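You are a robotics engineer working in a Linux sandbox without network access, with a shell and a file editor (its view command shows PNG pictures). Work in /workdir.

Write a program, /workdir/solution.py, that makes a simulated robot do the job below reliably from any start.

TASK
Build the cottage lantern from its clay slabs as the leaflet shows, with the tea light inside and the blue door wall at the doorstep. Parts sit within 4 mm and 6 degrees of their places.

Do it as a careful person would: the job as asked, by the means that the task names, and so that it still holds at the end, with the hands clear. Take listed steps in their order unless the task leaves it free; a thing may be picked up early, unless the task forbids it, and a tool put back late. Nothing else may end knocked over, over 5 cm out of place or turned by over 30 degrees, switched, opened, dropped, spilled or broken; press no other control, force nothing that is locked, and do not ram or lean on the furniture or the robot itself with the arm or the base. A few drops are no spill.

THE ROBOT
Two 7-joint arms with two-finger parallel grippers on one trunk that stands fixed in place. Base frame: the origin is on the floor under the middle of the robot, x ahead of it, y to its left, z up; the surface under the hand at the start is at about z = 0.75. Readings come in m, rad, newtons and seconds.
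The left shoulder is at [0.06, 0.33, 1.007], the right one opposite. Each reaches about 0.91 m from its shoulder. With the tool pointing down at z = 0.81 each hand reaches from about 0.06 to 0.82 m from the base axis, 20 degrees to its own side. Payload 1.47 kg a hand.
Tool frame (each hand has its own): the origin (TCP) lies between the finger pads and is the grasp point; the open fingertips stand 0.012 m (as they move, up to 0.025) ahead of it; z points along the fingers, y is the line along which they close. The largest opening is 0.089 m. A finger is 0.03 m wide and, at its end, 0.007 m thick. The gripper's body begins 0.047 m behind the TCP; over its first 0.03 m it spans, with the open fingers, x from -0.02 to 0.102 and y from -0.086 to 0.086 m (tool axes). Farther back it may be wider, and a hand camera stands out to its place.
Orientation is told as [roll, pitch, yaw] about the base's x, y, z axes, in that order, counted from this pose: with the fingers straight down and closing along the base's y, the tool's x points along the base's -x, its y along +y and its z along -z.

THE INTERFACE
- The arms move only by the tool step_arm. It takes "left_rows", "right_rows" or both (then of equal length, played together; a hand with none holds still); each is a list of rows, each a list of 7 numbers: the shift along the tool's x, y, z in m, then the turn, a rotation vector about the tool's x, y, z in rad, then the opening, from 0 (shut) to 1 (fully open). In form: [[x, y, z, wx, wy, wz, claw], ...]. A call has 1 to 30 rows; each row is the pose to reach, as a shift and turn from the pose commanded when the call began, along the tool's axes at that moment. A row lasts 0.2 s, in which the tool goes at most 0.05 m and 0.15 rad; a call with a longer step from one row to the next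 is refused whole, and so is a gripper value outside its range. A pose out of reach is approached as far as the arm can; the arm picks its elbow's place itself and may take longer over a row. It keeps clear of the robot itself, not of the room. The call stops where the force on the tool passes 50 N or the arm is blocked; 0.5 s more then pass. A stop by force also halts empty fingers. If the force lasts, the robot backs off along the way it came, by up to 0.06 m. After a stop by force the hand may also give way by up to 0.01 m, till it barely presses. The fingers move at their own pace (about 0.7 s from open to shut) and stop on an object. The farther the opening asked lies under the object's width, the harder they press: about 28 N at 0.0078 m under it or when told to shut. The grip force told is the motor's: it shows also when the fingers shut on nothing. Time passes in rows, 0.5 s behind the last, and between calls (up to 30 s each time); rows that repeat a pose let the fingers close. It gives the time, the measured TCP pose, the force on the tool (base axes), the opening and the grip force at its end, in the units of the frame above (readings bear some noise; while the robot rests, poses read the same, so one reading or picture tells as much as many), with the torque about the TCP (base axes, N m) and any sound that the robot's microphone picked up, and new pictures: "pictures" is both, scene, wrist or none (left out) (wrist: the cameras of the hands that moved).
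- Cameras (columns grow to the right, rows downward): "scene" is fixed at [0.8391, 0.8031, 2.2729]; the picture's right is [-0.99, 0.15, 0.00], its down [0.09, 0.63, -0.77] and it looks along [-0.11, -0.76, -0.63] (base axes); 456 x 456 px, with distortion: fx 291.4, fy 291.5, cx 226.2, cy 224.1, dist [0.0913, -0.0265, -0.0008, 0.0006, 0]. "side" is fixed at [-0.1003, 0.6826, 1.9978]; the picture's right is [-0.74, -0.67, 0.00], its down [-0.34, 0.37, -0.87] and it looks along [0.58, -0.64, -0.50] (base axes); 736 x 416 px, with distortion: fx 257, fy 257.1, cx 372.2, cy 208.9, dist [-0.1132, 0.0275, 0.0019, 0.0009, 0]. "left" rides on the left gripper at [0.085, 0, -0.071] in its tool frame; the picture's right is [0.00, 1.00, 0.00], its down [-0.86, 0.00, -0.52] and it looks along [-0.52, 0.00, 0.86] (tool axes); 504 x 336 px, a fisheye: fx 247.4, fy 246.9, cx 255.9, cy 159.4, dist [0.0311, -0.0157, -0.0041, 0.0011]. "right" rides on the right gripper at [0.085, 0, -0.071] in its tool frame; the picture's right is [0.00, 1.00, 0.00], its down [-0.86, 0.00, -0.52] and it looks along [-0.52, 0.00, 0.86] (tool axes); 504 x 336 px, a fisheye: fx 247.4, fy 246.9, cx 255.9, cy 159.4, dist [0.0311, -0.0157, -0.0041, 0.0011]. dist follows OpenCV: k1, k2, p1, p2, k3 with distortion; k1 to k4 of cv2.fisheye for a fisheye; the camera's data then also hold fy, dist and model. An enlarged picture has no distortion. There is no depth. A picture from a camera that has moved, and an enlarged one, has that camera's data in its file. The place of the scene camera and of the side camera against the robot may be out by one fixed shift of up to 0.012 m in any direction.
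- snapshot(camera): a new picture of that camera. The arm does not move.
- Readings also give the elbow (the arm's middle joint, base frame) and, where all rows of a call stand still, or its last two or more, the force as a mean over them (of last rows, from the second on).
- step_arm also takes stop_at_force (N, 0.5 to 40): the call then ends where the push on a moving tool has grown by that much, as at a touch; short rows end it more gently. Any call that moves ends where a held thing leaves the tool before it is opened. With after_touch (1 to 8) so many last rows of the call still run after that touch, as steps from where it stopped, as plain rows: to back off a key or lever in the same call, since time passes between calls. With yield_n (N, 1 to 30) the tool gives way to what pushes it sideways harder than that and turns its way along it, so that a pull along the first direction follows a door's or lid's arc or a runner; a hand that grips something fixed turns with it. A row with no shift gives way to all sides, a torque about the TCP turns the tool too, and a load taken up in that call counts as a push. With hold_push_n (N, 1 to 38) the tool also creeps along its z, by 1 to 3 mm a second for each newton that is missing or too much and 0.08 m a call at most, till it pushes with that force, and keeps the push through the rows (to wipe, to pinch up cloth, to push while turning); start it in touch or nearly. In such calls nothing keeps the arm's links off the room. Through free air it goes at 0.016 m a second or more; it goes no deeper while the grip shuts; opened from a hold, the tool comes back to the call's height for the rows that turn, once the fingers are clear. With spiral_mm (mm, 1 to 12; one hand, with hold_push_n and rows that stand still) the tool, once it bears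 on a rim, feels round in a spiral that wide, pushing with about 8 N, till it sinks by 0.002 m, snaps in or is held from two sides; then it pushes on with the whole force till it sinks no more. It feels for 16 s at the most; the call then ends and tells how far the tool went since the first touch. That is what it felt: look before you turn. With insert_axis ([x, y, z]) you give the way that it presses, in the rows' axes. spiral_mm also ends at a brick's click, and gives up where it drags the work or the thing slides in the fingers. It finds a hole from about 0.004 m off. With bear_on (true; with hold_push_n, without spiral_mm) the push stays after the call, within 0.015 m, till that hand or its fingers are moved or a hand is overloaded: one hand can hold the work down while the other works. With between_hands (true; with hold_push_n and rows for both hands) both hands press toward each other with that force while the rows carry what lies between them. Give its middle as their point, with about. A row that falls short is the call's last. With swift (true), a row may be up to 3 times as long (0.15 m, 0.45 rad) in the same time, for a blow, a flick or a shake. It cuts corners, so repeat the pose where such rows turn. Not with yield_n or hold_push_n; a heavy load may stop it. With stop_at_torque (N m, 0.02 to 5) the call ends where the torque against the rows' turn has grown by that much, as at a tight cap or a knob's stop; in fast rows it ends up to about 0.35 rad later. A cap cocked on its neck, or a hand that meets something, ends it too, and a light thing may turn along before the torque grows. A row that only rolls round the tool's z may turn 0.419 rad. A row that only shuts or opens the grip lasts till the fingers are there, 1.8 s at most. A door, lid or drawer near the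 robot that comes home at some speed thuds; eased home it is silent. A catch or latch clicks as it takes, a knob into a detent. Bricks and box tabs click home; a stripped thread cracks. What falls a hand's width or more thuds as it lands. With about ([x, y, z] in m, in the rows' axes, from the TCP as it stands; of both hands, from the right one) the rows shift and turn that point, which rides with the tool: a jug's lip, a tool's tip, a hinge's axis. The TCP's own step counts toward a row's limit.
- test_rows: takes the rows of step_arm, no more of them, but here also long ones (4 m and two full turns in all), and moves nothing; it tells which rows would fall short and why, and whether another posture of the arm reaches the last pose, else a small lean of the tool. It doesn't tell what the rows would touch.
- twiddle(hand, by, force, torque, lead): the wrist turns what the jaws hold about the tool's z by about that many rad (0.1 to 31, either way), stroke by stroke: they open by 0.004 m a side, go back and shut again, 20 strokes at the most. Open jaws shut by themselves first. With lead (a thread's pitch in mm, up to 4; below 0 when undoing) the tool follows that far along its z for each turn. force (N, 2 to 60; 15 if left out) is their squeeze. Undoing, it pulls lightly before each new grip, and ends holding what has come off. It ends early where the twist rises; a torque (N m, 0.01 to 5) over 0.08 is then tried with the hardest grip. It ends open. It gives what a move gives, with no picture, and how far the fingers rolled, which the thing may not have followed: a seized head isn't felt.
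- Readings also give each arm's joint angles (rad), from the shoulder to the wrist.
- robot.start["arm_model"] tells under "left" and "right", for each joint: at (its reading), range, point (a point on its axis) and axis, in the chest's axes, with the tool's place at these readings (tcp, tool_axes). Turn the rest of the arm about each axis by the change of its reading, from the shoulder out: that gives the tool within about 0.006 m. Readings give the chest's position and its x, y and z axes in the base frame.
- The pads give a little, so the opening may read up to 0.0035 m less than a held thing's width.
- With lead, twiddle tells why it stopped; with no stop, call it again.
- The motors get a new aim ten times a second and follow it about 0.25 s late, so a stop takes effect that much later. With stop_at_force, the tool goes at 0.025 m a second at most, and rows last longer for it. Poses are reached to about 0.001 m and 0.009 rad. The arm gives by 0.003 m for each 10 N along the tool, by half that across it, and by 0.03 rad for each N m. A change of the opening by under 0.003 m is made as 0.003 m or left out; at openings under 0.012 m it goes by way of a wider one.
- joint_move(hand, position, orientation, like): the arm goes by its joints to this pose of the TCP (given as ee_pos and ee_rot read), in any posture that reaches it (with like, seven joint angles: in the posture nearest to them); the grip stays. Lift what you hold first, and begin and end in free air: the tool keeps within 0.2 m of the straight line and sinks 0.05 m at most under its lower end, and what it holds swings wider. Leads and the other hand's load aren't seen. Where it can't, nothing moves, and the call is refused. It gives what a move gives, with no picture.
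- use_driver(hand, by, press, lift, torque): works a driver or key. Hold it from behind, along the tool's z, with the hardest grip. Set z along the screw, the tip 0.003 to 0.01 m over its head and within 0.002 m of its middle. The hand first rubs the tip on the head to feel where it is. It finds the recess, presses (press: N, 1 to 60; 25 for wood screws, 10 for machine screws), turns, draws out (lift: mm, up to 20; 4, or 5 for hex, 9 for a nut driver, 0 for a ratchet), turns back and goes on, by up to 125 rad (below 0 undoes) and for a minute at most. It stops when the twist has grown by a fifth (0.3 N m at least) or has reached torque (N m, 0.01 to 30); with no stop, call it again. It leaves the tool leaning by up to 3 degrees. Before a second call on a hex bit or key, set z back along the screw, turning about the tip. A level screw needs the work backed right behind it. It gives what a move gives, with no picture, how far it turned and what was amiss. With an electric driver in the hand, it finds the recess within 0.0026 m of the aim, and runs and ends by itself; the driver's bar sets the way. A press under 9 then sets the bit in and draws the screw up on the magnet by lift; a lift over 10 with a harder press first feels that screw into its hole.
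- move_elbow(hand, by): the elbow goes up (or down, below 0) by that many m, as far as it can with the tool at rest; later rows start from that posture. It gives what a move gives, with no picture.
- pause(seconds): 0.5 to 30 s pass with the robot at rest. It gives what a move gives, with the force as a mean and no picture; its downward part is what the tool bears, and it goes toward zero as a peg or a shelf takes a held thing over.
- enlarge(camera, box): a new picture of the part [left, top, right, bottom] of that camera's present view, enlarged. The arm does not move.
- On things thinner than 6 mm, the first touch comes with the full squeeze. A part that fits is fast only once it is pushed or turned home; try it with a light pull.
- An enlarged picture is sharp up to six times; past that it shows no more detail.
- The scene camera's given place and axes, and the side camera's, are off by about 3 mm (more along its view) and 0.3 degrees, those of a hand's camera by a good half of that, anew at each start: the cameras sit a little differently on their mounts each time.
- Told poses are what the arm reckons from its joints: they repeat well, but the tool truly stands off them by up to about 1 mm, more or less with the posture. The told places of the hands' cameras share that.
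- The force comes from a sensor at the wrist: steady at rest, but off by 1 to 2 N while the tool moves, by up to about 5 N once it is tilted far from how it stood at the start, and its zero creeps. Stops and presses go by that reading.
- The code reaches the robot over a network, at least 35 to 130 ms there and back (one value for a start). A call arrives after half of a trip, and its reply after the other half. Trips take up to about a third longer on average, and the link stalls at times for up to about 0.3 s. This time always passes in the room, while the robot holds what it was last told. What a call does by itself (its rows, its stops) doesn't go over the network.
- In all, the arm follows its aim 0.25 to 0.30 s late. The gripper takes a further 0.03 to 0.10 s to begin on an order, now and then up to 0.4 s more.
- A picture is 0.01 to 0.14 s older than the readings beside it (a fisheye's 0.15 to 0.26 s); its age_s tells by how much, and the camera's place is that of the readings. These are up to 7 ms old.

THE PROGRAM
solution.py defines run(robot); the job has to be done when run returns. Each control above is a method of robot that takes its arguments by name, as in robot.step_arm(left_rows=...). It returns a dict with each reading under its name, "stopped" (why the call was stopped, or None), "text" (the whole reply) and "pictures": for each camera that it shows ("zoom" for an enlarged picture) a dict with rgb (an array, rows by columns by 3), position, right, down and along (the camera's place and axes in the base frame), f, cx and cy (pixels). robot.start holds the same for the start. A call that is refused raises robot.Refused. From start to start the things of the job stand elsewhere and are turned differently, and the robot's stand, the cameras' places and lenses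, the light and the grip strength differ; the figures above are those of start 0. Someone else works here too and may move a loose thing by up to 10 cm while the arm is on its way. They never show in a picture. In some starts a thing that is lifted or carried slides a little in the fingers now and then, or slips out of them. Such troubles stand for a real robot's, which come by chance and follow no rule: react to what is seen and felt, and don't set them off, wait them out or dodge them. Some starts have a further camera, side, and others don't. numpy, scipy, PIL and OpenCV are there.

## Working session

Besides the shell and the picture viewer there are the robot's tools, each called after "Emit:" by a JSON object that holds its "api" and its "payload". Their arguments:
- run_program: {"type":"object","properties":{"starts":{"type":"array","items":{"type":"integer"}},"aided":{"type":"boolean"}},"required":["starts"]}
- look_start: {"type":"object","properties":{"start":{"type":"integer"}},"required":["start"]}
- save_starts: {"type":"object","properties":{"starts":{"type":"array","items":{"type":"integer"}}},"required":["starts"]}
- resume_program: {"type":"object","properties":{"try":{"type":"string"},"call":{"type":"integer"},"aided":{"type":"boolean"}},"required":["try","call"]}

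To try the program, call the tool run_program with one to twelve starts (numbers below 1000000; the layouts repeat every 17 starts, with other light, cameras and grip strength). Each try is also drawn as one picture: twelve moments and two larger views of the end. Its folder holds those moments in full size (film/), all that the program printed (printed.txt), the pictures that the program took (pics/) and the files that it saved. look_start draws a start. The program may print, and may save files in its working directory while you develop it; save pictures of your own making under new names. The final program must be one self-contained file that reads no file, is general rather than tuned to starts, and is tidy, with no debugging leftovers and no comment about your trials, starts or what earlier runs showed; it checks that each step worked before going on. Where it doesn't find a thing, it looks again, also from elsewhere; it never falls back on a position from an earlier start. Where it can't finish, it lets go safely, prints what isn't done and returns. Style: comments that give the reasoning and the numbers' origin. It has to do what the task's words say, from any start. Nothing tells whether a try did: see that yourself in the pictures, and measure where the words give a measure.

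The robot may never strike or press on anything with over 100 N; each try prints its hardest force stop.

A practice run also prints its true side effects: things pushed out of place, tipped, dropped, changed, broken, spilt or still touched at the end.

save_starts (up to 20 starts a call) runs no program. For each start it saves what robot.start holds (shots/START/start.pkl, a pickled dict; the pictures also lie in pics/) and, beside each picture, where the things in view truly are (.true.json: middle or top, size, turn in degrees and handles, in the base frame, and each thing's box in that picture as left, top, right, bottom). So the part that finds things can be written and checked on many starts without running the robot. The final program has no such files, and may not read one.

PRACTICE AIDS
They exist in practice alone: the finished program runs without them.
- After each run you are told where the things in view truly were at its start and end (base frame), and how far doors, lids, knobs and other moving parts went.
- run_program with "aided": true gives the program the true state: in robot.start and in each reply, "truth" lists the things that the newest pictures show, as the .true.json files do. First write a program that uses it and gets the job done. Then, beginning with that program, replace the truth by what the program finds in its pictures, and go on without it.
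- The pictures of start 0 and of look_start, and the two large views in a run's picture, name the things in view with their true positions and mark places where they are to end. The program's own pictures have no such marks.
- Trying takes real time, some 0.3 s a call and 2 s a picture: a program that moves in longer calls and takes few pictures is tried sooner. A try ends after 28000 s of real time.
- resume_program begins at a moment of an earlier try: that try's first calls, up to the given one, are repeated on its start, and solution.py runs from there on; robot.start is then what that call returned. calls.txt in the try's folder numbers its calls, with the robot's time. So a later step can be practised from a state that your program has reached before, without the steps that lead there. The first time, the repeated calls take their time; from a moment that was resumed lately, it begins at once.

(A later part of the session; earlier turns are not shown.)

```bash
cd /workdir && cat src/60_arm.py src/65_room.py
```

```text
# ------------------------------------------------------------------ one arm

DOWN = pose(np.diag([-1.0, 1, -1]))   # the tool's axes at roll = pitch = yaw = 0
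FULL_WIDTH = 0.0888                   # the opening that claw = 1 gives
STRETCH = 0.640                       # shoulder to wrist; the arm's model gives 0.649 at most


class Trouble(Exception):
    """A move or a check failed; the caller looks again and tries anew."""


def camera_pose(picture):
    axes = np.column_stack([picture[name] for name in ("right", "down", "along")])
    return pose(Rotation.from_matrix(axes).as_matrix(), picture["position"])


def between(a, b, stride, swing=0.12):
    """Poses from a (left out) to b, no more than stride (m) and swing (rad) apart."""
    way, spin = b[:3, 3] - a[:3, 3], rotvec(inverse(a) @ b)
    count = int(max(norm(way) / stride, norm(spin) / swing)) + 1
    return [shift(way * k / count) @ a @ turn(spin * k / count) for k in range(1, count + 1)]


class Kinematics:
    """The arm's joints as robot.start tells them. All methods take many postures at once."""

    def __init__(self, start, side):
        model = start["arm_model"][side]
        chest = pose(np.transpose(start["chest axes"]), start["chest position"])
        self.zero, self.range = np.array(model["at"]), np.array(model["range"])
        self.pivots = apply(chest, np.array(model["point"]))
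        self.axes = unit(np.array(model["axis"]) @ chest[:3, :3].T)
        self.tool = chest @ pose(np.transpose(model["tool_axes"]), model["tcp"])
        self.shoulder = self.pivots[0]
        self.twists = np.zeros((7, 4, 4))
        self.twists[:, :3, :3] = np.cross(np.eye(3), self.axes[:, None])
        self.twists[:, :3, 3] = np.cross(self.pivots, self.axes)

    def forward(self, q):
        """The tool's poses, and each joint's pivot and axis."""
        T, pivots, axes = np.tile(np.eye(4), (len(q), 1, 1)), [], []
        for twist, pivot, axis, angle in zip(self.twists, self.pivots, self.axes, (q - self.zero).T):
            pivots.append(T[:, :3, :3] @ pivot + T[:, :3, 3])
            axes.append(T[:, :3, :3] @ axis)
            angle = angle[:, None, None]
            T = T @ (np.eye(4) + np.sin(angle) * twist + (1 - np.cos(angle)) * (twist @ twist))
        return T @ self.tool, np.stack(pivots, 1), np.stack(axes, 1)

    def wrist(self, poses):
        """Roughly where the wrist is: 0.247 m up the tool, then 0.076 m toward the shoulder."""
        z = poses[..., :3, 2]
        back = poses[..., :3, 3] - 0.247 * z
        aside = self.shoulder + 0.2 * Z - back
        return back + 0.076 * unit(aside - z * (aside * z).sum(-1, keepdims=True))

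    def solve(self, poses):
        """Postures with the elbow up for these poses, and whether each is safely in range."""
        poses = np.asarray(poses)
        out = self.wrist(poses) - self.shoulder
        q = np.tile([0, 0.3, 0, 1.6, 0, 1.2, 0], (len(poses), 1))
        q[:, 0] = np.arctan2(out[:, 1], out[:, 0]) * self.axes[0, 2]
        free = np.array([1, 1, 0, 1, 1, 1, 1])   # the third joint would swing the elbow aside
        for attempt in range(24):
            T, pivots, axes = self.forward(q)
            spin = Rotation.from_matrix(poses[:, :3, :3] @ T[:, :3, :3].transpose(0, 2, 1)).as_rotvec()
            error = np.c_[poses[:, :3, 3] - T[:, :3, 3], 0.3 * spin]
            if attempt < 2:
                q[:, 6] += (spin * axes[:, 6]).sum(1)
                continue
            J = np.concatenate([np.cross(axes, T[:, None, :3, 3] - pivots), 0.3 * axes], 2) * free[:, None]
            step = np.linalg.solve(J @ J.transpose(0, 2, 1) + 2e-4 * np.eye(7), J @ error[..., None])[..., 0]
            q += step / np.maximum(1, np.abs(step).max(1, keepdims=True) / 0.35)
            q[:, :6] = np.clip(q[:, :6], self.range[:6, 0] + 0.15, self.range[:6, 1] - 0.15)
        q[:, 6] = (q[:, 6] + np.pi) % (2 * np.pi) - np.pi
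        # The robot puts its elbow elsewhere, which shifts the last joint: keep it off its ends.
        return q, ((norm(error) < MM) & (np.abs(q[:, 6]) < self.range[6, 1] - 0.2)
                   & (norm(pivots[:, 5] - self.shoulder) < STRETCH))


class Arm:
    def __init__(self, robot, side):
        self.robot, self.side = robot, side
        self.joints = Kinematics(robot.start, side)
        self.outward = np.sign(self.joints.shoulder[1])
        self.home = shift([0.36, 0.48 * self.outward, 1.08]) @ turn(np.pi * Z) @ DOWN
        self.hand = Link(np.eye(4))   # the tool's pose; a held part hangs on this link
        self.opening = FULL_WIDTH     # the opening asked for
        self.held = self.pinch = None   # the part in the hand, and its width there
        self.failures = []            # poses at which something went wrong
        self._read(robot.start)
        self.aim = self.T             # the pose last commanded; the tool rests within 0.6 mm of it
        self.lens = robot.start["pictures"][side]
        self.mount = self.told_mount = inverse(self.T) @ camera_pose(self.lens)
        self.wood = None

    @property
    def T(self):
        return self.hand.T

    @property
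    def grip(self):
        """The held part's pose in the tool's axes."""
        return inverse(self.T) @ self.held.T

    def _read(self, reply):
        axes = Rotation.from_euler("xyz", reply[self.side + "_ee_rot"]).as_matrix()
        self.hand.T = pose(axes, reply[self.side + "_ee_pos"]) @ DOWN
        self.q = np.array(reply[self.side + "_joint angles"])
        self.width = reply[self.side + "_width"]
        self.force = np.array(reply[self.side + "_force"])

    def strain(self, poses):
        """What speaks against poses: a nearly straight arm, or an earlier failure close by."""
        stretch = norm(self.joints.wrist(poses) - self.joints.shoulder)
        cost = np.where(stretch < STRETCH + 0.005, (np.maximum(stretch - 0.58, 0) / 0.05) ** 2, np.inf)
        for T in self.failures:
            alike = (poses[..., :3, :3] * T[:3, :3]).sum((-1, -2)) > 1 + 2 * np.cos(20 * DEG)
            cost += 3 * alike * (norm(poses[..., :3, 3] - T[:3, 3]) < 0.03)
        return cost

    def _rows(self, poses):
        steps = [inverse(self.aim) @ T for T in poses]
        claw = min(1.0, self.opening / FULL_WIDTH)
        return {self.side + "_rows": [[*map(float, (*T[:3, 3], *rotvec(T), claw))] for T in steps]}

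    def follow(self, poses, **options):
        """Go through the poses, a row each, and rest a row so that pictures are sharp.

        Returns why the robot stopped, or None. Calls are cut at 22 rows, where the turn
        since the call's start is still under half a circle.
        """
        poses = [*poses, poses[-1]]
        for first in range(0, len(poses), 22):
            part = poses[first:first + 22]
            reply = self.robot.step_arm(**self._rows(part), **options)
            self._read(reply)
            way = [T for a, b in zip([self.aim, *part], part) for T in between(a, b, 0.3 * MM)]
            self.aim = min(way, key=lambda T: norm((T - self.T)[:3, 3])) if reply["stopped"] else part[-1]
            apart, turned = offset(self.aim, self.T)
            if apart > 5 * MM or turned > 3 * DEG:
                self.aim = self.T
                return reply["stopped"] or "out of reach"
            if reply["stopped"]:
                return reply["stopped"]
        return None

    def go(self, T, stride=0.03, **options):
        return self.follow(between(self.aim, T, stride), **options)

    def check_hold(self):
        """The pads give by up to 3.5 mm; fingers that have shut further have lost the part."""
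        if self.held and self.width < self.pinch - 4.5 * MM:
            part, self.held = self.held, None
            part.set(LOST, part.T)
            raise Trouble(f"the {part.kind} has slipped out of the fingers")

    def insist(self, stopped):
        """Go on only if a move has run to its end, with the load still in the hand."""
        self.check_hold()
        if stopped:
            self.failures.append(self.T)
            raise Trouble(f"the {self.side} arm stopped: {stopped}")

    def swing(self, T, q):
        """Go to a pose by the joints, for a change of posture."""
        R = (T @ DOWN)[:3, :3]
        yaw = np.arctan2(R[1, 0], R[0, 0])
        R = turn(-yaw * Z)[:3, :3] @ R
        angles = np.array([np.arctan2(-R[1, 2], R[1, 1]), np.arctan2(-R[2, 0], R[0, 0]), yaw])
        try:
            reply = self.robot.joint_move(hand=self.side, position=T[:3, 3].tolist(),
                                          orientation=angles.tolist(), like=q.tolist())
        except self.robot.Refused as refusal:
            return str(refusal)
        self._read(reply)
        self.aim = self.T if reply["stopped"] else T
        return reply["stopped"]

    def open(self, width):
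        if width != self.opening:
            self.opening = width
            self.follow([self.aim])

    def facing(self, eye, target, right):
        """The tool's pose that puts the camera at eye, with target in the picture's upper
        half (15 degrees over its axis), where the fingers hide nothing."""
        return frame(target - eye, right, eye) @ turn(-15 * DEG * X) @ inverse(self.mount)

    def picture(self, points):
        """An enlarged picture of as much of these points as the hand's camera sees."""
        palm_edge = apply(self.T, np.array([35, 0, -46]) * MM)
        lens, local = self.lens, apply(inverse(self.T @ self.mount), np.vstack([points, palm_edge]))
        angle = np.arctan2(norm(local[:, :2]), local[:, 2])
        radius = lens["f"] * angle * np.polyval([*lens["dist"][::-1], 1], np.minimum(angle, 1.2) ** 2)
        pixels = [lens["cx"], lens["cy"]] + radius[:, None] * unit(local[:, :2])
        size = np.array(lens["rgb"].shape[1::-1])
        low, high = np.clip([pixels[:-1].min(0), pixels[:-1].max(0)], 0, [size[0], pixels[-1, 1]])
        half = np.maximum((high - low) / 2, size[0] / 12)   # sharp up to six times
        middle = np.clip((low + high) / 2, half, size - half)
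        box = [int(round(v)) for v in (*(middle - half), *(middle + half))]
        return self.robot.enlarge(camera=self.side, box=box)["pictures"]["zoom"]

    def view(self, points):
        """The picture with its camera's chain. The joints' reckoning is out by up to 1 mm, and
        the mount by about 0.4 mm once it is calibrated."""
        picture = self.picture(points)
        self.hand.T = camera_pose(picture) @ inverse(self.told_mount)
        tool = Link(self.T, [.4, .4, .4, .07, .07, .07])
        return View(picture, [tool, Link(self.mount, [.4, .4, .4, .15, .15, .15])],
                    hand_bodies(self.T, self.width), self.wood)

    def calibrate(self):
        """The camera sits up to 3 mm off its told place. The open fingers, whose places are
        known, show by how much; depth is the weakest, so three starts are tried along it."""
        picture = self.picture(apply(self.T, np.array(box(0.018, 0.06, (-0.02, 0.016)))))
        *fingers, palm = hand_bodies(np.eye(4), self.width)
        best = 0
        for depth in (-3 * MM, 0, 3 * MM):
            mount = Link(self.told_mount, [2, 2, 2, .03, .03, .03])
            mount.T = shift(depth * Z) @ mount.T
            fit(fingers, [View(picture, [mount])], [palm], 2 * MM, cameras=True)
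            support = sum(finger.support for finger in fingers)
            if support > best:
                best, self.mount = support, mount.T


# ------------------------------------------------------------------ room for the hand

def hand_boxes(inner, outer):
    """The hand as boxes (ranges of x, |y|, z in the tool's axes), for all openings between
    inner and outer. Measured from pictures of one hand taken by the other."""
    h0, h = inner / 2 / MM, outer / 2 / MM
    t, t0 = max(tip(inner), tip(outer)) / MM, min(tip(inner), tip(outer)) / MM
    return MM * np.array([
        [(-12.5, 12.5), (h0, h + 7), (t0 - 41, t)], [(-16, 16), (h0, h + 7), (t0 - 41, t - 2.5)],   # pad
        [(-8.5, 8.5), (h0, h + 13.5), (t0 - 41, t - 10)], [(-15, 15), (h0, h + 18), (t0 - 52, t - 40)],
        [(-15, 15), (0, h + 18), (-60, t - 52)],                                                   # inner links
        [(-8, 8), (0, h + 32), (-60, t - 50)], [(-8, 8), (0, min(h + 50, 86)), (-70, t - 57)],     # outer links
        [(-25, 35), (0, 53), (-100, -46)], [(-39, 37), (0, 53), (-150, -100)],                     # palm
        [(-59, -30), (0, 21), (-125, -84)],                                                        # sensor
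        [(70, 114), (0, 16), (-101, -64)], [(35, 80), (0, 8), (-128, -88)],                        # camera
        [(-55, 55), (0, 55), (-310, -150)]])                                                       # wrist


def box_corners(boxes):
    corners = np.vstack([box(*ranges) for ranges in boxes])
    return np.vstack([corners, mirrored(corners, Y)])


def gap(points, boxes, far=0.03):
    """The least distance from the points to the boxes (and their mirror images), up to far."""
    points = np.c_[points[:, 0], np.abs(points[:, 1]), points[:, 2]]
    near = ((points > boxes[:, :, 0].min(0) - far) & (points < boxes[:, :, 1].max(0) + far)).all(1)
    points = np.float32(points[near, None])
    outside = np.maximum(np.maximum(np.float32(boxes[:, :, 0]) - points, points - np.float32(boxes[:, :, 1])), 0)
    return np.sqrt(np.einsum("nbk,nbk->nb", outside, outside).min(initial=far ** 2))


@lru_cache
def hand_shape(width_mm):
    """One hand as an obstacle to the other."""
    boxes = hand_boxes(width_mm * MM, width_mm * MM) / MM
    return Shape([(corners, DARK, 0) for ranges in boxes for corners in (box(*ranges), mirrored(box(*ranges), Y))], spacing=5)


class Room:
    """The obstacles as they stand now, as clouds of surface points."""

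    def __init__(self, bodies, ground):
        self.ground = ground
        self.clouds = [apply(body.T, body.shape.cloud) for body in bodies]
        self.bounds = np.array([(cloud.min(0), cloud.max(0)) for cloud in self.clouds]).reshape(-1, 2, 3)

    def near(self, points, far):
        close = ((self.bounds[:, 0] < points.max(0) + far) & (self.bounds[:, 1] > points.min(0) - far)).all(1)
        return np.vstack([np.zeros((0, 3)), *itertools.compress(self.clouds, close)])

    def around(self, T, boxes, far=0.03):
        """The boxes' distance from the things, at this pose."""
        return gap(apply(inverse(T), self.near(apply(T, box_corners(boxes)), far)), boxes, far)

    def over_ground(self, poses, corners):
        corners = corners @ poses[..., :3, :3].swapaxes(-1, -2) + poses[..., None, :3, 3]
        return (corners[..., 2] - self.ground(corners)).min(-1)

    def round_forearm(self, pivots, far=0.03):
        """The distance from the things of the arm between elbow and wrist, 0.06 m in radius."""
        spine = np.linspace(pivots[3], pivots[5], 10)
        points = self.near(spine, 0.06 + far)[::3]
        return min(norm(points[:, None] - spine).min(initial=0.06 + far), (spine[:, 2] - self.ground(spine)).min()) - 0.06


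# ------------------------------------------------------------------ ways to hold a part

def pinches(kind):
    """Pairs of faces that the pads can take: (axis, width, spots between the faces, how far
    the tips may reach past a spot, what speaks against it). Lengths in mm."""
    if kind in ROUND:
        width, spots, depths = {"tea light": (38, [10], (5, 0, -4)), "chimney pot": (20.6, [9, 15], (8, 3, -2))}[kind]
        return [(level(k * np.pi / 12), width, [z * Z for z in spots], depths, 0) for k in range(12)]
    if kind == "corner post":
        return [(axis, 24, np.outer([-33, -20, 0, 20, 33], Z), (13, 7, 2), 0) for axis in (X, Y)]
    if kind == "ridge beam":
        return [(Y, 14, [(x, 0, 12) for x in (0, -18, 18, -38, 38, -62, 62)], (8, 4, 0), 0),
                (Z, 22.9, [(x, 0, 11.45) for x in (0, -20, 20, -37, 37)], (4.5, 2), 1)]
    if "roof" in kind:
        handle = [(Y, 10)] if kind == "crested roof" else [(X, 22), (Y, 22)]
        slopes = [(unit(np.array([0, side * 44.5, 64.2])), 6.6, [(x, side * y, z) for x in (-12, 12) for y, z in ((30, 27.7), (54, 11.1))],
                   (8, 2), 3) for side in (1, -1)]
        return [*[(axis, width, [(0, 0, 61), (0, 0, 66)], (9, 5, 1), 0) for axis, width in handle], *slopes,
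                (X, 53.6, [(0, 0, 48.5), (0, 33, 25.7), (0, -33, 25.7)], (10, 3), 3)]
    half, _, top = SHAPES[kind].corners.max(0) / MM
    grip = 50 if kind == "gable wall" else 30
    faces = [(x, 0, z) for x, z in [(0, grip), *itertools.product((14 - half, half - 14), (12, min(grip, 38)))]]
    edges = [(X, 2 * half, [(0, 0, 19), (0, 0, 30)], (2,), 2)] if half < 40 else []
    if kind != "gable wall":
        edges.append((Z, top, [(x, 0, top / 2) for x in (0, 16 - half, half - 16)], (2,), 2))
    return [(Y, 8, faces, (11, 6, 1), 0), *edges]


Holds = namedtuple("Holds", "T width cost fits")   # the tool's poses in a part's axes, as arrays


@lru_cache
def holds_of(kind):
    """All the ways to pinch a part: from every side, in steps of 15 degrees. Deep grips near
    the part's middle cost least, as the part is least likely to turn in them."""
    shape, rows = SHAPES[kind], []
    for axis, width, spots, depths, cost in pinches(kind):
        first = unit(np.cross(axis, Z if abs(axis[2]) < 0.5 else X))
        for angle, side, spot, depth in itertools.product(np.arange(24) * np.pi / 12, (1, -1), spots, depths):
            z = np.cos(angle) * first + np.sin(angle) * np.cross(axis, first)
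            T = pose(np.column_stack([side * np.cross(axis, z), side * axis, z]),
                     np.array(spot) * MM + (depth * MM - tip(width * MM)) * z)
            rows.append((T, width * MM, cost + ((depths[0] - depth) / 8) ** 2 + (np.hypot(*spot[:2]) / 30) ** 2))

    @lru_cache(None)
    def fits(k):
        """Whether the hand gets there and meets the part with nothing but its pads."""
        T, width, _ = rows[k]
        boxes = hand_boxes(width + 2.6 * MM, width + 16 * MM)
        boxes[:, 2] += [-0.03, MM]
        return gap(apply(inverse(T), np.vstack([shape.points, shape.cloud])), boxes, 2 * MM) > MM

    return Holds(*map(np.array, zip(*rows)), fits)


def one_hold(T, width):
    return Holds(T[None], np.array([width]), np.zeros(1), lambda k: True)
```

```bash
cd /workdir && cat src/70_plan.py
```

```text
# ------------------------------------------------------------------ choosing holds and routes

LEAN = 70 * DEG   # a hand that leans further has its wrist on the table
BACK = 0.06       # how far the hand stands back along its fingers before and after a grip
HOVER = 0.03      # how far over its entry a part waits for the first look
DETOUR = 5        # what one more grip costs; a lean of 30 degrees costs 1

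Choice = namedtuple("Choice", "cost pose opening", defaults=(np.inf, None, None))
# A route's first leg: the arm, its hold and opening, and the part's pose at the leg's end.
Leg = namedtuple("Leg", "cost action arm hold width opening pose", defaults=(np.inf, *[None] * 6))


def cheapest(options, default):
    return min(options, key=lambda option: option.cost, default=default)


class Station:
    """One arm at a part that has any of these poses: what each hold costs there.

    bound is the part of the cost that is quick to tell: lean, weighted by care, and strain.
    The hand must be able to rise by rise with the part, and to back off without it.
    """

    def __init__(self, arm, room, holds, poses, rise, care=1, spares=(16 * MM, 8 * MM), extra=0):
        self.arm, self.room, self.holds, self.poses, self.rise, self.spares = arm, room, holds, poses, rise, spares
        self.tools = poses[:, None] @ holds.T
        lean = np.arccos(np.clip(-self.tools[..., 2, 2], -1, 1))
        self.bound = (np.where(lean < LEAN, care * (lean / (30 * DEG)) ** 2, np.inf) + extra
                      + np.maximum(arm.strain(self.tools), arm.strain(shift(rise * Z) @ self.tools)))
        self.choose = lru_cache(None)(self._choose)

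    def _choose(self, k):
        """The best of the poses for this hold."""
        best = Choice()
        for s in np.argsort(self.bound[:, k])[:8]:
            if self.bound[s, k] + 0.5 < best.cost:
                best = cheapest([best, self.exact(s, k)], None)
        return best

    def exact(self, s, k):
        T, width, best = self.tools[s, k], self.holds.width[k], Choice()
        if self.bound[s, k] == np.inf:
            return best
        way = [T, T @ shift(-BACK / 2 * Z), T @ shift(-BACK * Z)]
        way += [shift(height * Z) @ T for height in np.linspace(0, self.rise, int(self.rise / 0.03) + 2)[1:]]
        for narrow, spare in enumerate(self.spares):
            boxes = hand_boxes(width, min(width + spare, FULL_WIDTH))
            # The ground's height is known a millimetre better than the things' places.
            clear = self.room.over_ground(T, box_corners(boxes)) + MM
            for step in way:
                if clear > 2.5 * MM:
                    clear = min(clear, self.room.around(step, boxes, 12 * MM))
            cost = self.bound[s, k] + (6 * MM / clear) ** 2 + narrow if clear > 2.5 * MM else np.inf
            best = cheapest([best, Choice(cost, self.poses[s], min(width + spare, FULL_WIDTH))], None)
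            if clear > 6 * MM:
                break
        if best.cost < np.inf:
            q, solved = self.arm.joints.solve([T, way[2], way[-1]])
            if solved.all() and self.room.round_forearm(self.arm.joints.forward(q)[1][0]) > 15 * MM:
                return best
        return Choice()


def usable_holds(holds, stations, limit=lambda: np.inf):
    """Yields (cost, index) of the holds that work at all the stations, promising ones first,
    till no further one can get under the limit."""
    bound = holds.cost + sum(station.bound.min(0) for station in stations)
    for k in np.argsort(bound):
        if not bound[k] + 0.5 < limit():
            return
        cost = holds.cost[k] if holds.fits(k) else np.inf
        for station in stations:
            if cost < limit():
                cost += station.choose(k).cost
        if cost < limit():
            yield cost, k


def best_hold(holds, stations, limit=np.inf):
    best = [limit, None]
    for best[:] in usable_holds(holds, stations, lambda: best[0]):
        pass
    return best if best[1] is not None else [np.inf, None]


class Planner:
    """Routes of one part to one place: direct, by way of a free spot, or from hand to hand."""

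    def __init__(self, scene, arms, part, place):
        self.scene, self.arms, self.part, self.place = scene, arms, part, place
        self.room = Room(scene.bodies(part), scene.ground)
        self.all = holds_of(part.kind)
        self.sources = [(arm, one_hold(inverse(arm.grip), arm.pinch), []) for arm in arms if arm.held is part]
        self.sources = self.sources or [(arm, self.all, [Station(arm, self.room, self.all, part.T[None], BACK)])
                                        for arm in arms]
        self.targets = {arm: self.target(arm, self.all) for arm in arms}

    def target(self, arm, holds):
        """A lean counts double at the house, and the fingers need to open by 4 mm a side only."""
        poses = self.scene.goal(self.place) @ symmetries(self.part.kind)
        return Station(arm, self.room, holds, poses, self.place.entry + HOVER, 2, [8 * MM])

    def leg(self, cost, source, k, action, end):
        """A part at rest is first of all taken; a held one goes on to the end station."""
        arm, holds, start = source
        if cost == np.inf:
            return Leg()
        choice = (start[0] if start else end).choose(k)
        return Leg(cost, "take" if start else action, arm, holds.T[k], holds.width[k], choice.opening, choice.pose)

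    def carry(self, action, station_for, limit):
        best = Leg(limit)
        for source in self.sources:
            arm, holds, start = source
            end = station_for(arm, holds)
            cost, k = best_hold(holds, [*start, end], best.cost)
            best = cheapest([best, self.leg(cost, source, k, action, end)], None)
        return best if best.action else Leg()

    def direct(self, limit=np.inf):
        return self.carry("place", lambda arm, holds: self.targets[arm] if holds is self.all else self.target(arm, holds), limit)

    def free_spots(self, axes):
        """Poses on the board, with the part turned like this but for its heading, that leave
        20 mm all round it; those nearest to both arms come first."""
        shape, board = self.part.shape, self.scene.board.T
        grid = np.array(list(itertools.product(np.arange(-0.14, 0.15, 0.02), np.arange(-0.38, 0.39, 0.02), [0])))
        grid = apply(board, grid)
        spots, outline = [], np.array(box(*shape.bounds))
        for count, at in enumerate(grid[np.argsort(norm(grid[:, :2] - [0.42, 0]))]):
            for heading in (np.arange(4) / 4 + count % 3 / 12) * 2 * np.pi:
                T = pose(board[:3, :3], at) @ turn(heading * Z) @ pose(axes) @ shift(-shape.middle)
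                T = shift((at[2] + 10 * MM - apply(T, shape.hull)[:, 2].min()) * Z) @ T
                inside = (np.abs(apply(inverse(board) @ T, outline)[:, :2]) < [0.148, 0.388]).all()
                if inside and self.room.around(T, shape.bounds[None]) > 20 * MM:
                    spots.append(T)
        return np.array(spots[:240:3]).reshape(-1, 4, 4)

    @cached_property
    def parking(self):
        """Spots where the part can stand upright, and what it costs to go on from each."""
        spots = self.free_spots(np.eye(3))
        onward = np.full(len(spots), np.inf)
        for arm in self.arms:
            cost, k = best_hold(self.all, [self.targets[arm]])
            if k is not None and len(spots):
                again = Station(arm, self.room, one_hold(self.all.T[k], self.all.width[k]), spots, BACK)
                onward = np.minimum(onward, [DETOUR + cost + again.exact(s, 0).cost for s in range(len(spots))])
        return spots[onward < np.inf], onward[onward < np.inf]

    def car_park(self, arm, holds):
        spots, onward = self.parking
        return Station(arm, self.room, holds, spots, BACK, extra=onward[:, None])

    def by_parking(self, limit):
        return self.carry("park", self.car_park, limit) if len(self.parking[0]) else Leg()

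    def meeting(self, giver, given, taker, taken):
        """Where the part can be for both holds: over the board, each hand leaning in from its side."""
        near_edge = self.scene.board.T[0, 3] - 0.16
        poses = turns(Rotation.random(3000, random_state=0).as_rotvec())
        poses = shift([max(0.42, near_edge + 0.03), 0, 1.0]) @ poses @ shift(-self.part.shape.middle)
        sides = [(arm, poses @ hold) for arm, hold in ((giver, given), (taker, taken))]
        cost = sum(arm.strain(tools) + 6 * (1 - tools[:, :3, 2] @ unit(np.array([0.3, -arm.outward, -0.7])))
                   for arm, tools in sides)
        order = np.argsort(cost)[:30]
        solved = np.all([arm.joints.solve(tools[order] @ shift(-back * Z))[1] for arm, tools in sides for back in (0, BACK)], 0)
        return Choice(cost[order[solved][0]], poses[order[solved][0]]) if solved.any() else Choice()

    def by_handover(self, limit):
        best = Leg(limit)
        for (giver, holds, start), parked in itertools.product(self.sources, (False, True)):
            if parked and (best.action or not len(self.parking[0])):
                continue
            taker = next(arm for arm in self.arms if arm is not giver)
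            end = self.car_park(taker, self.all) if parked else self.targets[taker]
            firsts = list(itertools.islice(usable_holds(holds, start), 120))
            seconds = list(itertools.islice(usable_holds(self.all, [end]), 120)) if firsts else []
            for (cost, a), (more, b) in sorted(itertools.product(firsts, seconds), key=lambda pair: pair[0][0] + pair[1][0]):
                cost += more + DETOUR
                if cost + 1 > best.cost:
                    break
                clear = hands_apart(holds.T[a], holds.width[a], self.all.T[b], self.all.width[b])
                if clear > 4 * MM and cost + (10 * MM / clear) ** 2 + 0.5 < best.cost:
                    where = self.meeting(giver, holds.T[a], taker, self.all.T[b])
                    cost += (10 * MM / clear) ** 2 + where.cost
                    if cost < best.cost:
                        best = (self.leg(cost, (giver, holds, start), a, None, None) if start else
                                Leg(cost, "hand over", taker, self.all.T[b], self.all.width[b], self.all.width[b] + 12 * MM, where.pose))
        return best if best.action else Leg()

    def way_out(self):
        """Somewhere to set a held part down, upright or as it lay."""
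        spots = np.vstack([self.free_spots(np.eye(3)), self.free_spots(self.part.lay[:3, :3]), self.part.lay[None]])
        return self.carry("park", lambda arm, holds: Station(arm, self.room, holds, spots, BACK), np.inf)


def hands_apart(given, given_width, taken, taken_width):
    """The least distance between two hands on one part, as they open and back off."""
    rel = inverse(given) @ taken
    if norm(apply(rel, -0.09 * Z) + 0.09 * Z) < 0.09:   # the palms are 0.06 m thick at the least
        return 0
    boxes = hand_boxes(given_width, given_width + 12 * MM)
    boxes[:, 2, 0] -= BACK / 2
    return min(gap(apply(rel, hand_shape(round(taken_width / MM) + spare).cloud), boxes, 15 * MM) for spare in (0, 12))


def next_leg(scene, arms, place):
    """The first leg of the cheapest route that gets a part into the place."""
    parts = [arm.held for arm in arms if arm.held] or [part for part in scene.parts if part.kind == place.kind and part.state == LOOSE]
    planners = [Planner(scene, arms, part, place) for part in parts]
    best, chosen = Leg(), None
    for way in (Planner.direct, Planner.by_parking, Planner.by_handover):
        for planner in planners:
            if way is Planner.direct or best.cost > 2 * DETOUR:
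                leg = way(planner, best.cost)
                if leg.cost < best.cost:
                    best, chosen = leg, planner.part
    return best, chosen
```

```bash
cd /workdir && cat src/80_job.py
```

```text
# ------------------------------------------------------------------ moving through free air

class Mover:
    """Plans and makes one arm's way to a pose, clear of the things and the other hand."""

    MARGIN = 0.02   # for moves by the joints, whose path is known only roughly

    def __init__(self, scene, arm, other):
        self.arm, self.scene = arm, scene
        bodies = [*scene.bodies(arm.held), Body(hand_shape(round(other.width / MM)), other.T)]
        self.room = Room(bodies, scene.ground)
        self.solids = [(np.eye(4), hand_boxes(arm.width, arm.width))]
        if arm.held:
            self.solids.append((arm.grip, arm.held.shape.bounds[None]))

    def clearance(self, T):
        return min(self.room.around(T @ at, boxes) for at, boxes in self.solids)

    def aloft(self, T):
        """Whether the pose is in free air, and higher than a post, wherever one may now stand."""
        lowest = min(apply(T @ at, box_corners(boxes))[:, 2].min() for at, boxes in self.solids)
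        return lowest > TABLE_HEIGHT + 0.102 + self.MARGIN and self.clearance(T) > self.MARGIN

    def gates(self, T):
        """Poses in free air above this one, as (height, pose, posture). Where the arm can't
        reach straight up, they lie toward the shoulder."""
        inward = unit((self.arm.joints.shoulder - T[:3, 3]) * [1, 1, 0])
        least, gates = min(2 * MM, 0.8 * self.clearance(T)), []
        for height in (0, 0.03, 0.06, 0.10, 0.15, 0.21):
            poses = [shift(height * (Z + pull * inward)) @ T for pull in (0, 0.3, 0.7, 1.2)]
            q, solved = self.arm.joints.solve(poses)
            gates += [(height, poses[k], q[k]) for k in np.flatnonzero(solved)[:1] if self.aloft(poses[k])
                      and all(self.clearance(step) >= least for step in between(T, poses[k], 0.02))]
        return gates

    def can_swing(self, first, last):
        poses, pivots, _ = self.arm.joints.forward(np.linspace(first, last, 24))
        return all(self.aloft(T) and self.room.round_forearm(joints) > self.MARGIN
                   for T, joints in zip(poses[1:-1], pivots[1:-1]))

    def leap(self, T):
        """Up, across by the joints, and down. Returns whether there was such a way."""
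        arm = self.arm
        starts = [(0, arm.T, arm.q)] * int(self.aloft(arm.T)) + [gate for gate in self.gates(arm.T) if gate[0]]
        for start, end in sorted(itertools.product(starts, self.gates(T)), key=lambda pair: pair[0][0] + pair[1][0]):
            if self.can_swing(start[2], end[2]):
                if start[0]:
                    arm.insist(arm.go(start[1]))
                refusal = arm.swing(end[1], end[2])
                if refusal and offset(arm.T, start[1])[0] < 5 * MM:
                    continue
                arm.insist(refusal)
                if end[0]:
                    arm.insist(arm.go(T, 0.02))
                return True
        return False

    def travel(self, T):
        arm = self.arm
        apart, turned = offset(arm.T, T)
        way = between(arm.aim, T, 0.015)
        if apart < 0.05 and turned < 0.3 and all(self.clearance(step) > 5 * MM for step in way):
            return arm.insist(arm.follow(way))
        hub = shift([0.45, 0.22 * arm.outward, 1.1]) @ turn(np.pi * Z) @ DOWN
        if not (self.leap(T) or self.leap(hub) and self.leap(T)):
            arm.failures.append(T)
            raise Trouble(f"the {arm.side} hand has no free way")


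# ------------------------------------------------------------------ the job

TOUCH = 5   # newtons; the force reading is off by 1 to 2 N while the tool moves
EASING = BACK * np.array([0.05, 0.12, 0.22, 0.36, 0.55, 0.78, 1])   # a gentle start from a part


def surroundings(shape, T, margin):
    return apply(T, np.array(box(*(shape.bounds + [-margin, margin]))))


def borne_out(body):
    """Whether a close look shows the thing. Shade may spoil its colour, so the edges decide."""
    return body.support * np.sqrt(max(body.colour + 0.6, 0) / 1.6) > 0.3


class Job:
    def __init__(self, robot):
        self.arms = [Arm(robot, side) for side in ("right", "left")]
        self.scene = Scene()
        self.surveys = 0

    def other(self, arm):
        return next(other for other in self.arms if other is not arm)

    def travel(self, arm, T):
        Mover(self.scene, arm, self.other(arm)).travel(T)

    def go_home(self, arm):
        if offset(arm.T, arm.home)[0] > 0.02:
            self.travel(arm, arm.home)

    def look(self, arm, points):
        view = arm.view(points)
        other = self.other(arm)
        view.hiders += hand_bodies(other.T, other.width)
        return self.scene.read(view) if arm.wood is not None else view

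    # -------------------------------------------------------------- surveying

    def overview(self, arm):
        """Four pictures of this arm's half of the bench: two from its near side, two from
        above its far side. Each further survey looks from a little elsewhere."""
        first = arm.wood is None
        self.go_home(self.other(arm))
        arm.open(FULL_WIDTH)
        across = {-1: (-0.45, -0.2, -0.08, -0.33), 1: (0.05, 0.3, 0.4, 0.17)}[arm.outward]
        views = []
        for y, (x, z, ahead) in zip(across, [(0.45, 1.14, 0.62)] * 2 + [(0.64, 1.17, 0.52)] * 2):
            target = np.array([ahead, y, TABLE_HEIGHT])
            eye = np.array([x, y, z]) + CHANCE.uniform(-1, 1, 3) * [0.02, 0.05, 0] * min(self.surveys, 1)
            self.travel(arm, arm.facing(eye, target, -Y))
            if first and len(views) == 1:
                arm.calibrate()
            views.append(self.look(arm, target + np.array(box(0.19, 0.3, 0))))
        mount = Link(arm.mount, [.4, .4, .4, .15, .15, .15])
        arm.wood = wood_tone(views) if first else arm.wood
        for view in views:
            view.chain[1], view.wood = mount, arm.wood
        return [self.scene.read(view) for view in views] if first else views

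    def survey(self):
        """Look at the whole bench, and bring all that is known about it up to date."""
        scene = self.scene
        views = [view for arm in self.arms if not arm.held for view in self.overview(arm)]
        self.surveys += 1
        scene.take_stock(views)

    # -------------------------------------------------------------- taking and setting down

    def take(self, part, leg):
        arm, scene, giver = leg.arm, self.scene, self.other(leg.arm)
        if giver.held is not part:
            self.go_home(giver)
        planned = part.T @ leg.hold
        arm.open(leg.opening)
        self.travel(arm, planned @ shift(-BACK * Z))
        body = scene.refit(part, part.T, [self.look(arm, surroundings(part.shape, part.T, 0.015))])
        if not borne_out(body):
            part.set(part.state if part.state == HELD else LOST)
            raise Trouble(f"the {part.kind} isn't where it was")
        T = scene.settled(part.shape, body.T) if part.state == LOOSE else body.T
        tool = T @ leg.hold
        apart, turned = offset(planned, tool)
        if part.state == LOOSE:
            scene.lay(part, T)
            part.lay = T
        if apart > 6 * MM or turned > 8 * DEG:   # the hold has to be chosen anew
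            if part.state == HELD:
                part.set(HELD, giver.hand, np.eye(4), inverse(giver.T) @ T)
            return
        arm.insist(arm.go(tool @ shift(-0.045 * Z)))
        near = tool @ shift(-6 * MM * Z)
        arm.follow(between(arm.aim, near, 5 * MM) + between(near, tool, 2 * MM), stop_at_force=TOUCH)
        miss = apply(inverse(arm.T), tool[:3, 3])
        if norm(miss) > 3 * MM:
            arm.failures.append(tool)
            self.withdraw(arm)
            raise Trouble(f"the fingers met something on their way to the {part.kind}")
        arm.open(0)
        if not -4 * MM < arm.width - leg.width < 2 * MM:   # the pads give by up to 3.5 mm
            arm.failures.append(tool)
            arm.open(leg.opening)
            self.withdraw(arm)
            raise Trouble(f"the fingers didn't close on the {part.kind}")
        arm.held, arm.pinch = part, leg.width
        part.set(HELD, arm.hand, np.eye(4), shift(miss * [1, 0, 1]) @ inverse(leg.hold))
        if giver.held is part:
            giver.held = None
            giver.open(giver.pinch + 12 * MM)
            self.withdraw(giver)
            self.go_home(giver)
        else:
            arm.insist(arm.follow([shift(height * Z) @ arm.aim for height in EASING]))

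    def withdraw(self, arm):
        arm.insist(arm.follow([arm.aim @ shift(-back * Z) for back in EASING]))

    def hand_over(self, part, leg):
        giver = self.other(leg.arm)
        self.go_home(leg.arm)
        self.travel(giver, leg.pose @ inverse(giver.grip))
        self.take(part, leg)

    def set_down(self, part, leg, place):
        """Lower the held part into its place, or without one onto the board, and let go."""
        arm, scene = leg.arm, self.scene
        entry = place.entry if place else 0
        same = inverse(scene.goal(place)) @ leg.pose if place else None

        def seat():
            return scene.goal(place) @ same if place else leg.pose

        def aim(height):
            return shift(height * Z) @ seat() @ inverse(arm.grip)

        def line_up():
            view = self.look(arm, np.vstack([apply(part.T, part.shape.hull), surroundings(part.shape, seat(), 0.025)]))
            if not scene.follow_slide(part, view):
                print(f"The {part.kind} is hard to make out in the fingers.")
            scene.line_up(view, part)

        self.go_home(self.other(arm))
        planned = aim(0)
        self.travel(arm, aim(entry + HOVER))
        line_up()
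        apart, turned = offset(planned, aim(0))
        if apart > 6 * MM or turned > 6 * DEG:
            return   # the part has slid, or the slab has moved: the way has to be checked anew
        for attempt in range(4):
            for _ in range(3):
                arm.go(aim(entry + 4 * MM), 5 * MM, stop_at_force=TOUCH)
                line_up()
                if norm((aim(0)[:2, 3] - arm.T[:2, 3])) < 1.5 * MM:
                    break
            if self.lower(arm, aim, entry):
                break
        else:
            arm.failures.append(aim(0))
            arm.insist(arm.go(aim(entry + HOVER), 0.01))
            raise Trouble(f"the {part.kind} doesn't go in")
        arm.held = None
        if place:
            part.set(PLACED, scene.site, place.T @ same, place=place)
        else:
            scene.lay(part, leg.pose)
        arm.open(leg.opening)
        self.withdraw(arm)
        if place:
            self.check_seat(arm, part)

    def check_seat(self, arm, part):
        """A part that isn't within 3 mm and 4.5 degrees (3/4 of what is asked) is loose again."""
        scene, place = self.scene, part.place
        view = self.look(arm, surroundings(part.shape, part.T, 0.03))
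        scene.line_up(view)
        finds = [scene.refit(part, part.T, [view])]
        if finds[0].support < 0.7:
            finds += [scene.refit(part, shift(share * place.entry * Z) @ part.T, [view]) for share in (0.5, 1)]
        body = max(finds, key=lambda body: body.support + 0.1 * (body is finds[0]))
        if not borne_out(body):
            part.set(LOST, part.T)
            raise Trouble(f"the {part.kind} hasn't stayed in its place")
        apart, turned = difference(part.kind, scene.goal(place), body.T)
        if apart > 3 * MM or turned > 4.5 * DEG:
            scene.lay(part, body.T)

    def lower(self, arm, aim, entry):
        """Go down till the part bears on something. Returns whether that is its seat."""
        for _ in range(4):
            heights = [arm.aim[2, 3] - aim(0)[2, 3]]
            while heights[-1] > -2.5 * MM:
                # Slowly wherever a touch is to be expected: the arm stops 0.3 s late.
                heights.append(heights[-1] - (4 * MM if 8 * MM < heights[-1] < entry - 5 * MM else 1.5 * MM))
            arm.follow([aim(height) for height in heights], stop_at_force=TOUCH)
            arm.check_hold()
            height = arm.T[2, 3] - aim(0)[2, 3]
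            if height < 3.5 * MM:
                return True
            if height > entry - 2 * MM:
                break
        return False

    # -------------------------------------------------------------- the whole

    def open_places(self):
        """The empty places of the leaflet's first unfinished step, far ones first, so that the
        hand needn't reach over what it has just set."""
        for step in self.scene.steps:
            empty = [place for place in step if not place.part]
            if empty:
                return sorted(empty, key=lambda place: -(self.scene.site.T @ place.T)[0, 3])
        return []

    def advance(self, places):
        held = [arm.held.kind for arm in self.arms if arm.held]
        for place in places:
            leg, part = next_leg(self.scene, self.arms, place) if held in ([], [place.kind]) else (Leg(), None)
            if leg.action == "take":
                return self.take(part, leg)
            if leg.action == "hand over":
                return self.hand_over(part, leg)
            if leg.action:
                return self.set_down(part, leg, place if leg.action == "place" else None)
        raise Trouble(f"no way is found to get the {places[0].kind} into its place")

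    def let_go(self):
        for arm in self.arms:
            if arm.held:
                leg = Planner(self.scene, self.arms, arm.held, self.scene.steps[0][0]).way_out()
                if leg.action:
                    self.set_down(arm.held, leg, None)

    def build(self):
        troubles, stale = 0, True
        for _ in range(150):
            try:
                if stale:
                    self.let_go()
                    self.survey()
                    stale = False
                places = self.open_places()
                if not places:
                    break
                self.advance(places)
            except Trouble as trouble:
                print("Looking again:", trouble)
                troubles, stale = troubles + 1, True
                if troubles > 5:
                    break
        for arm in self.arms:
            self.go_home(arm)


def run(robot):
    Job(robot).build()
```

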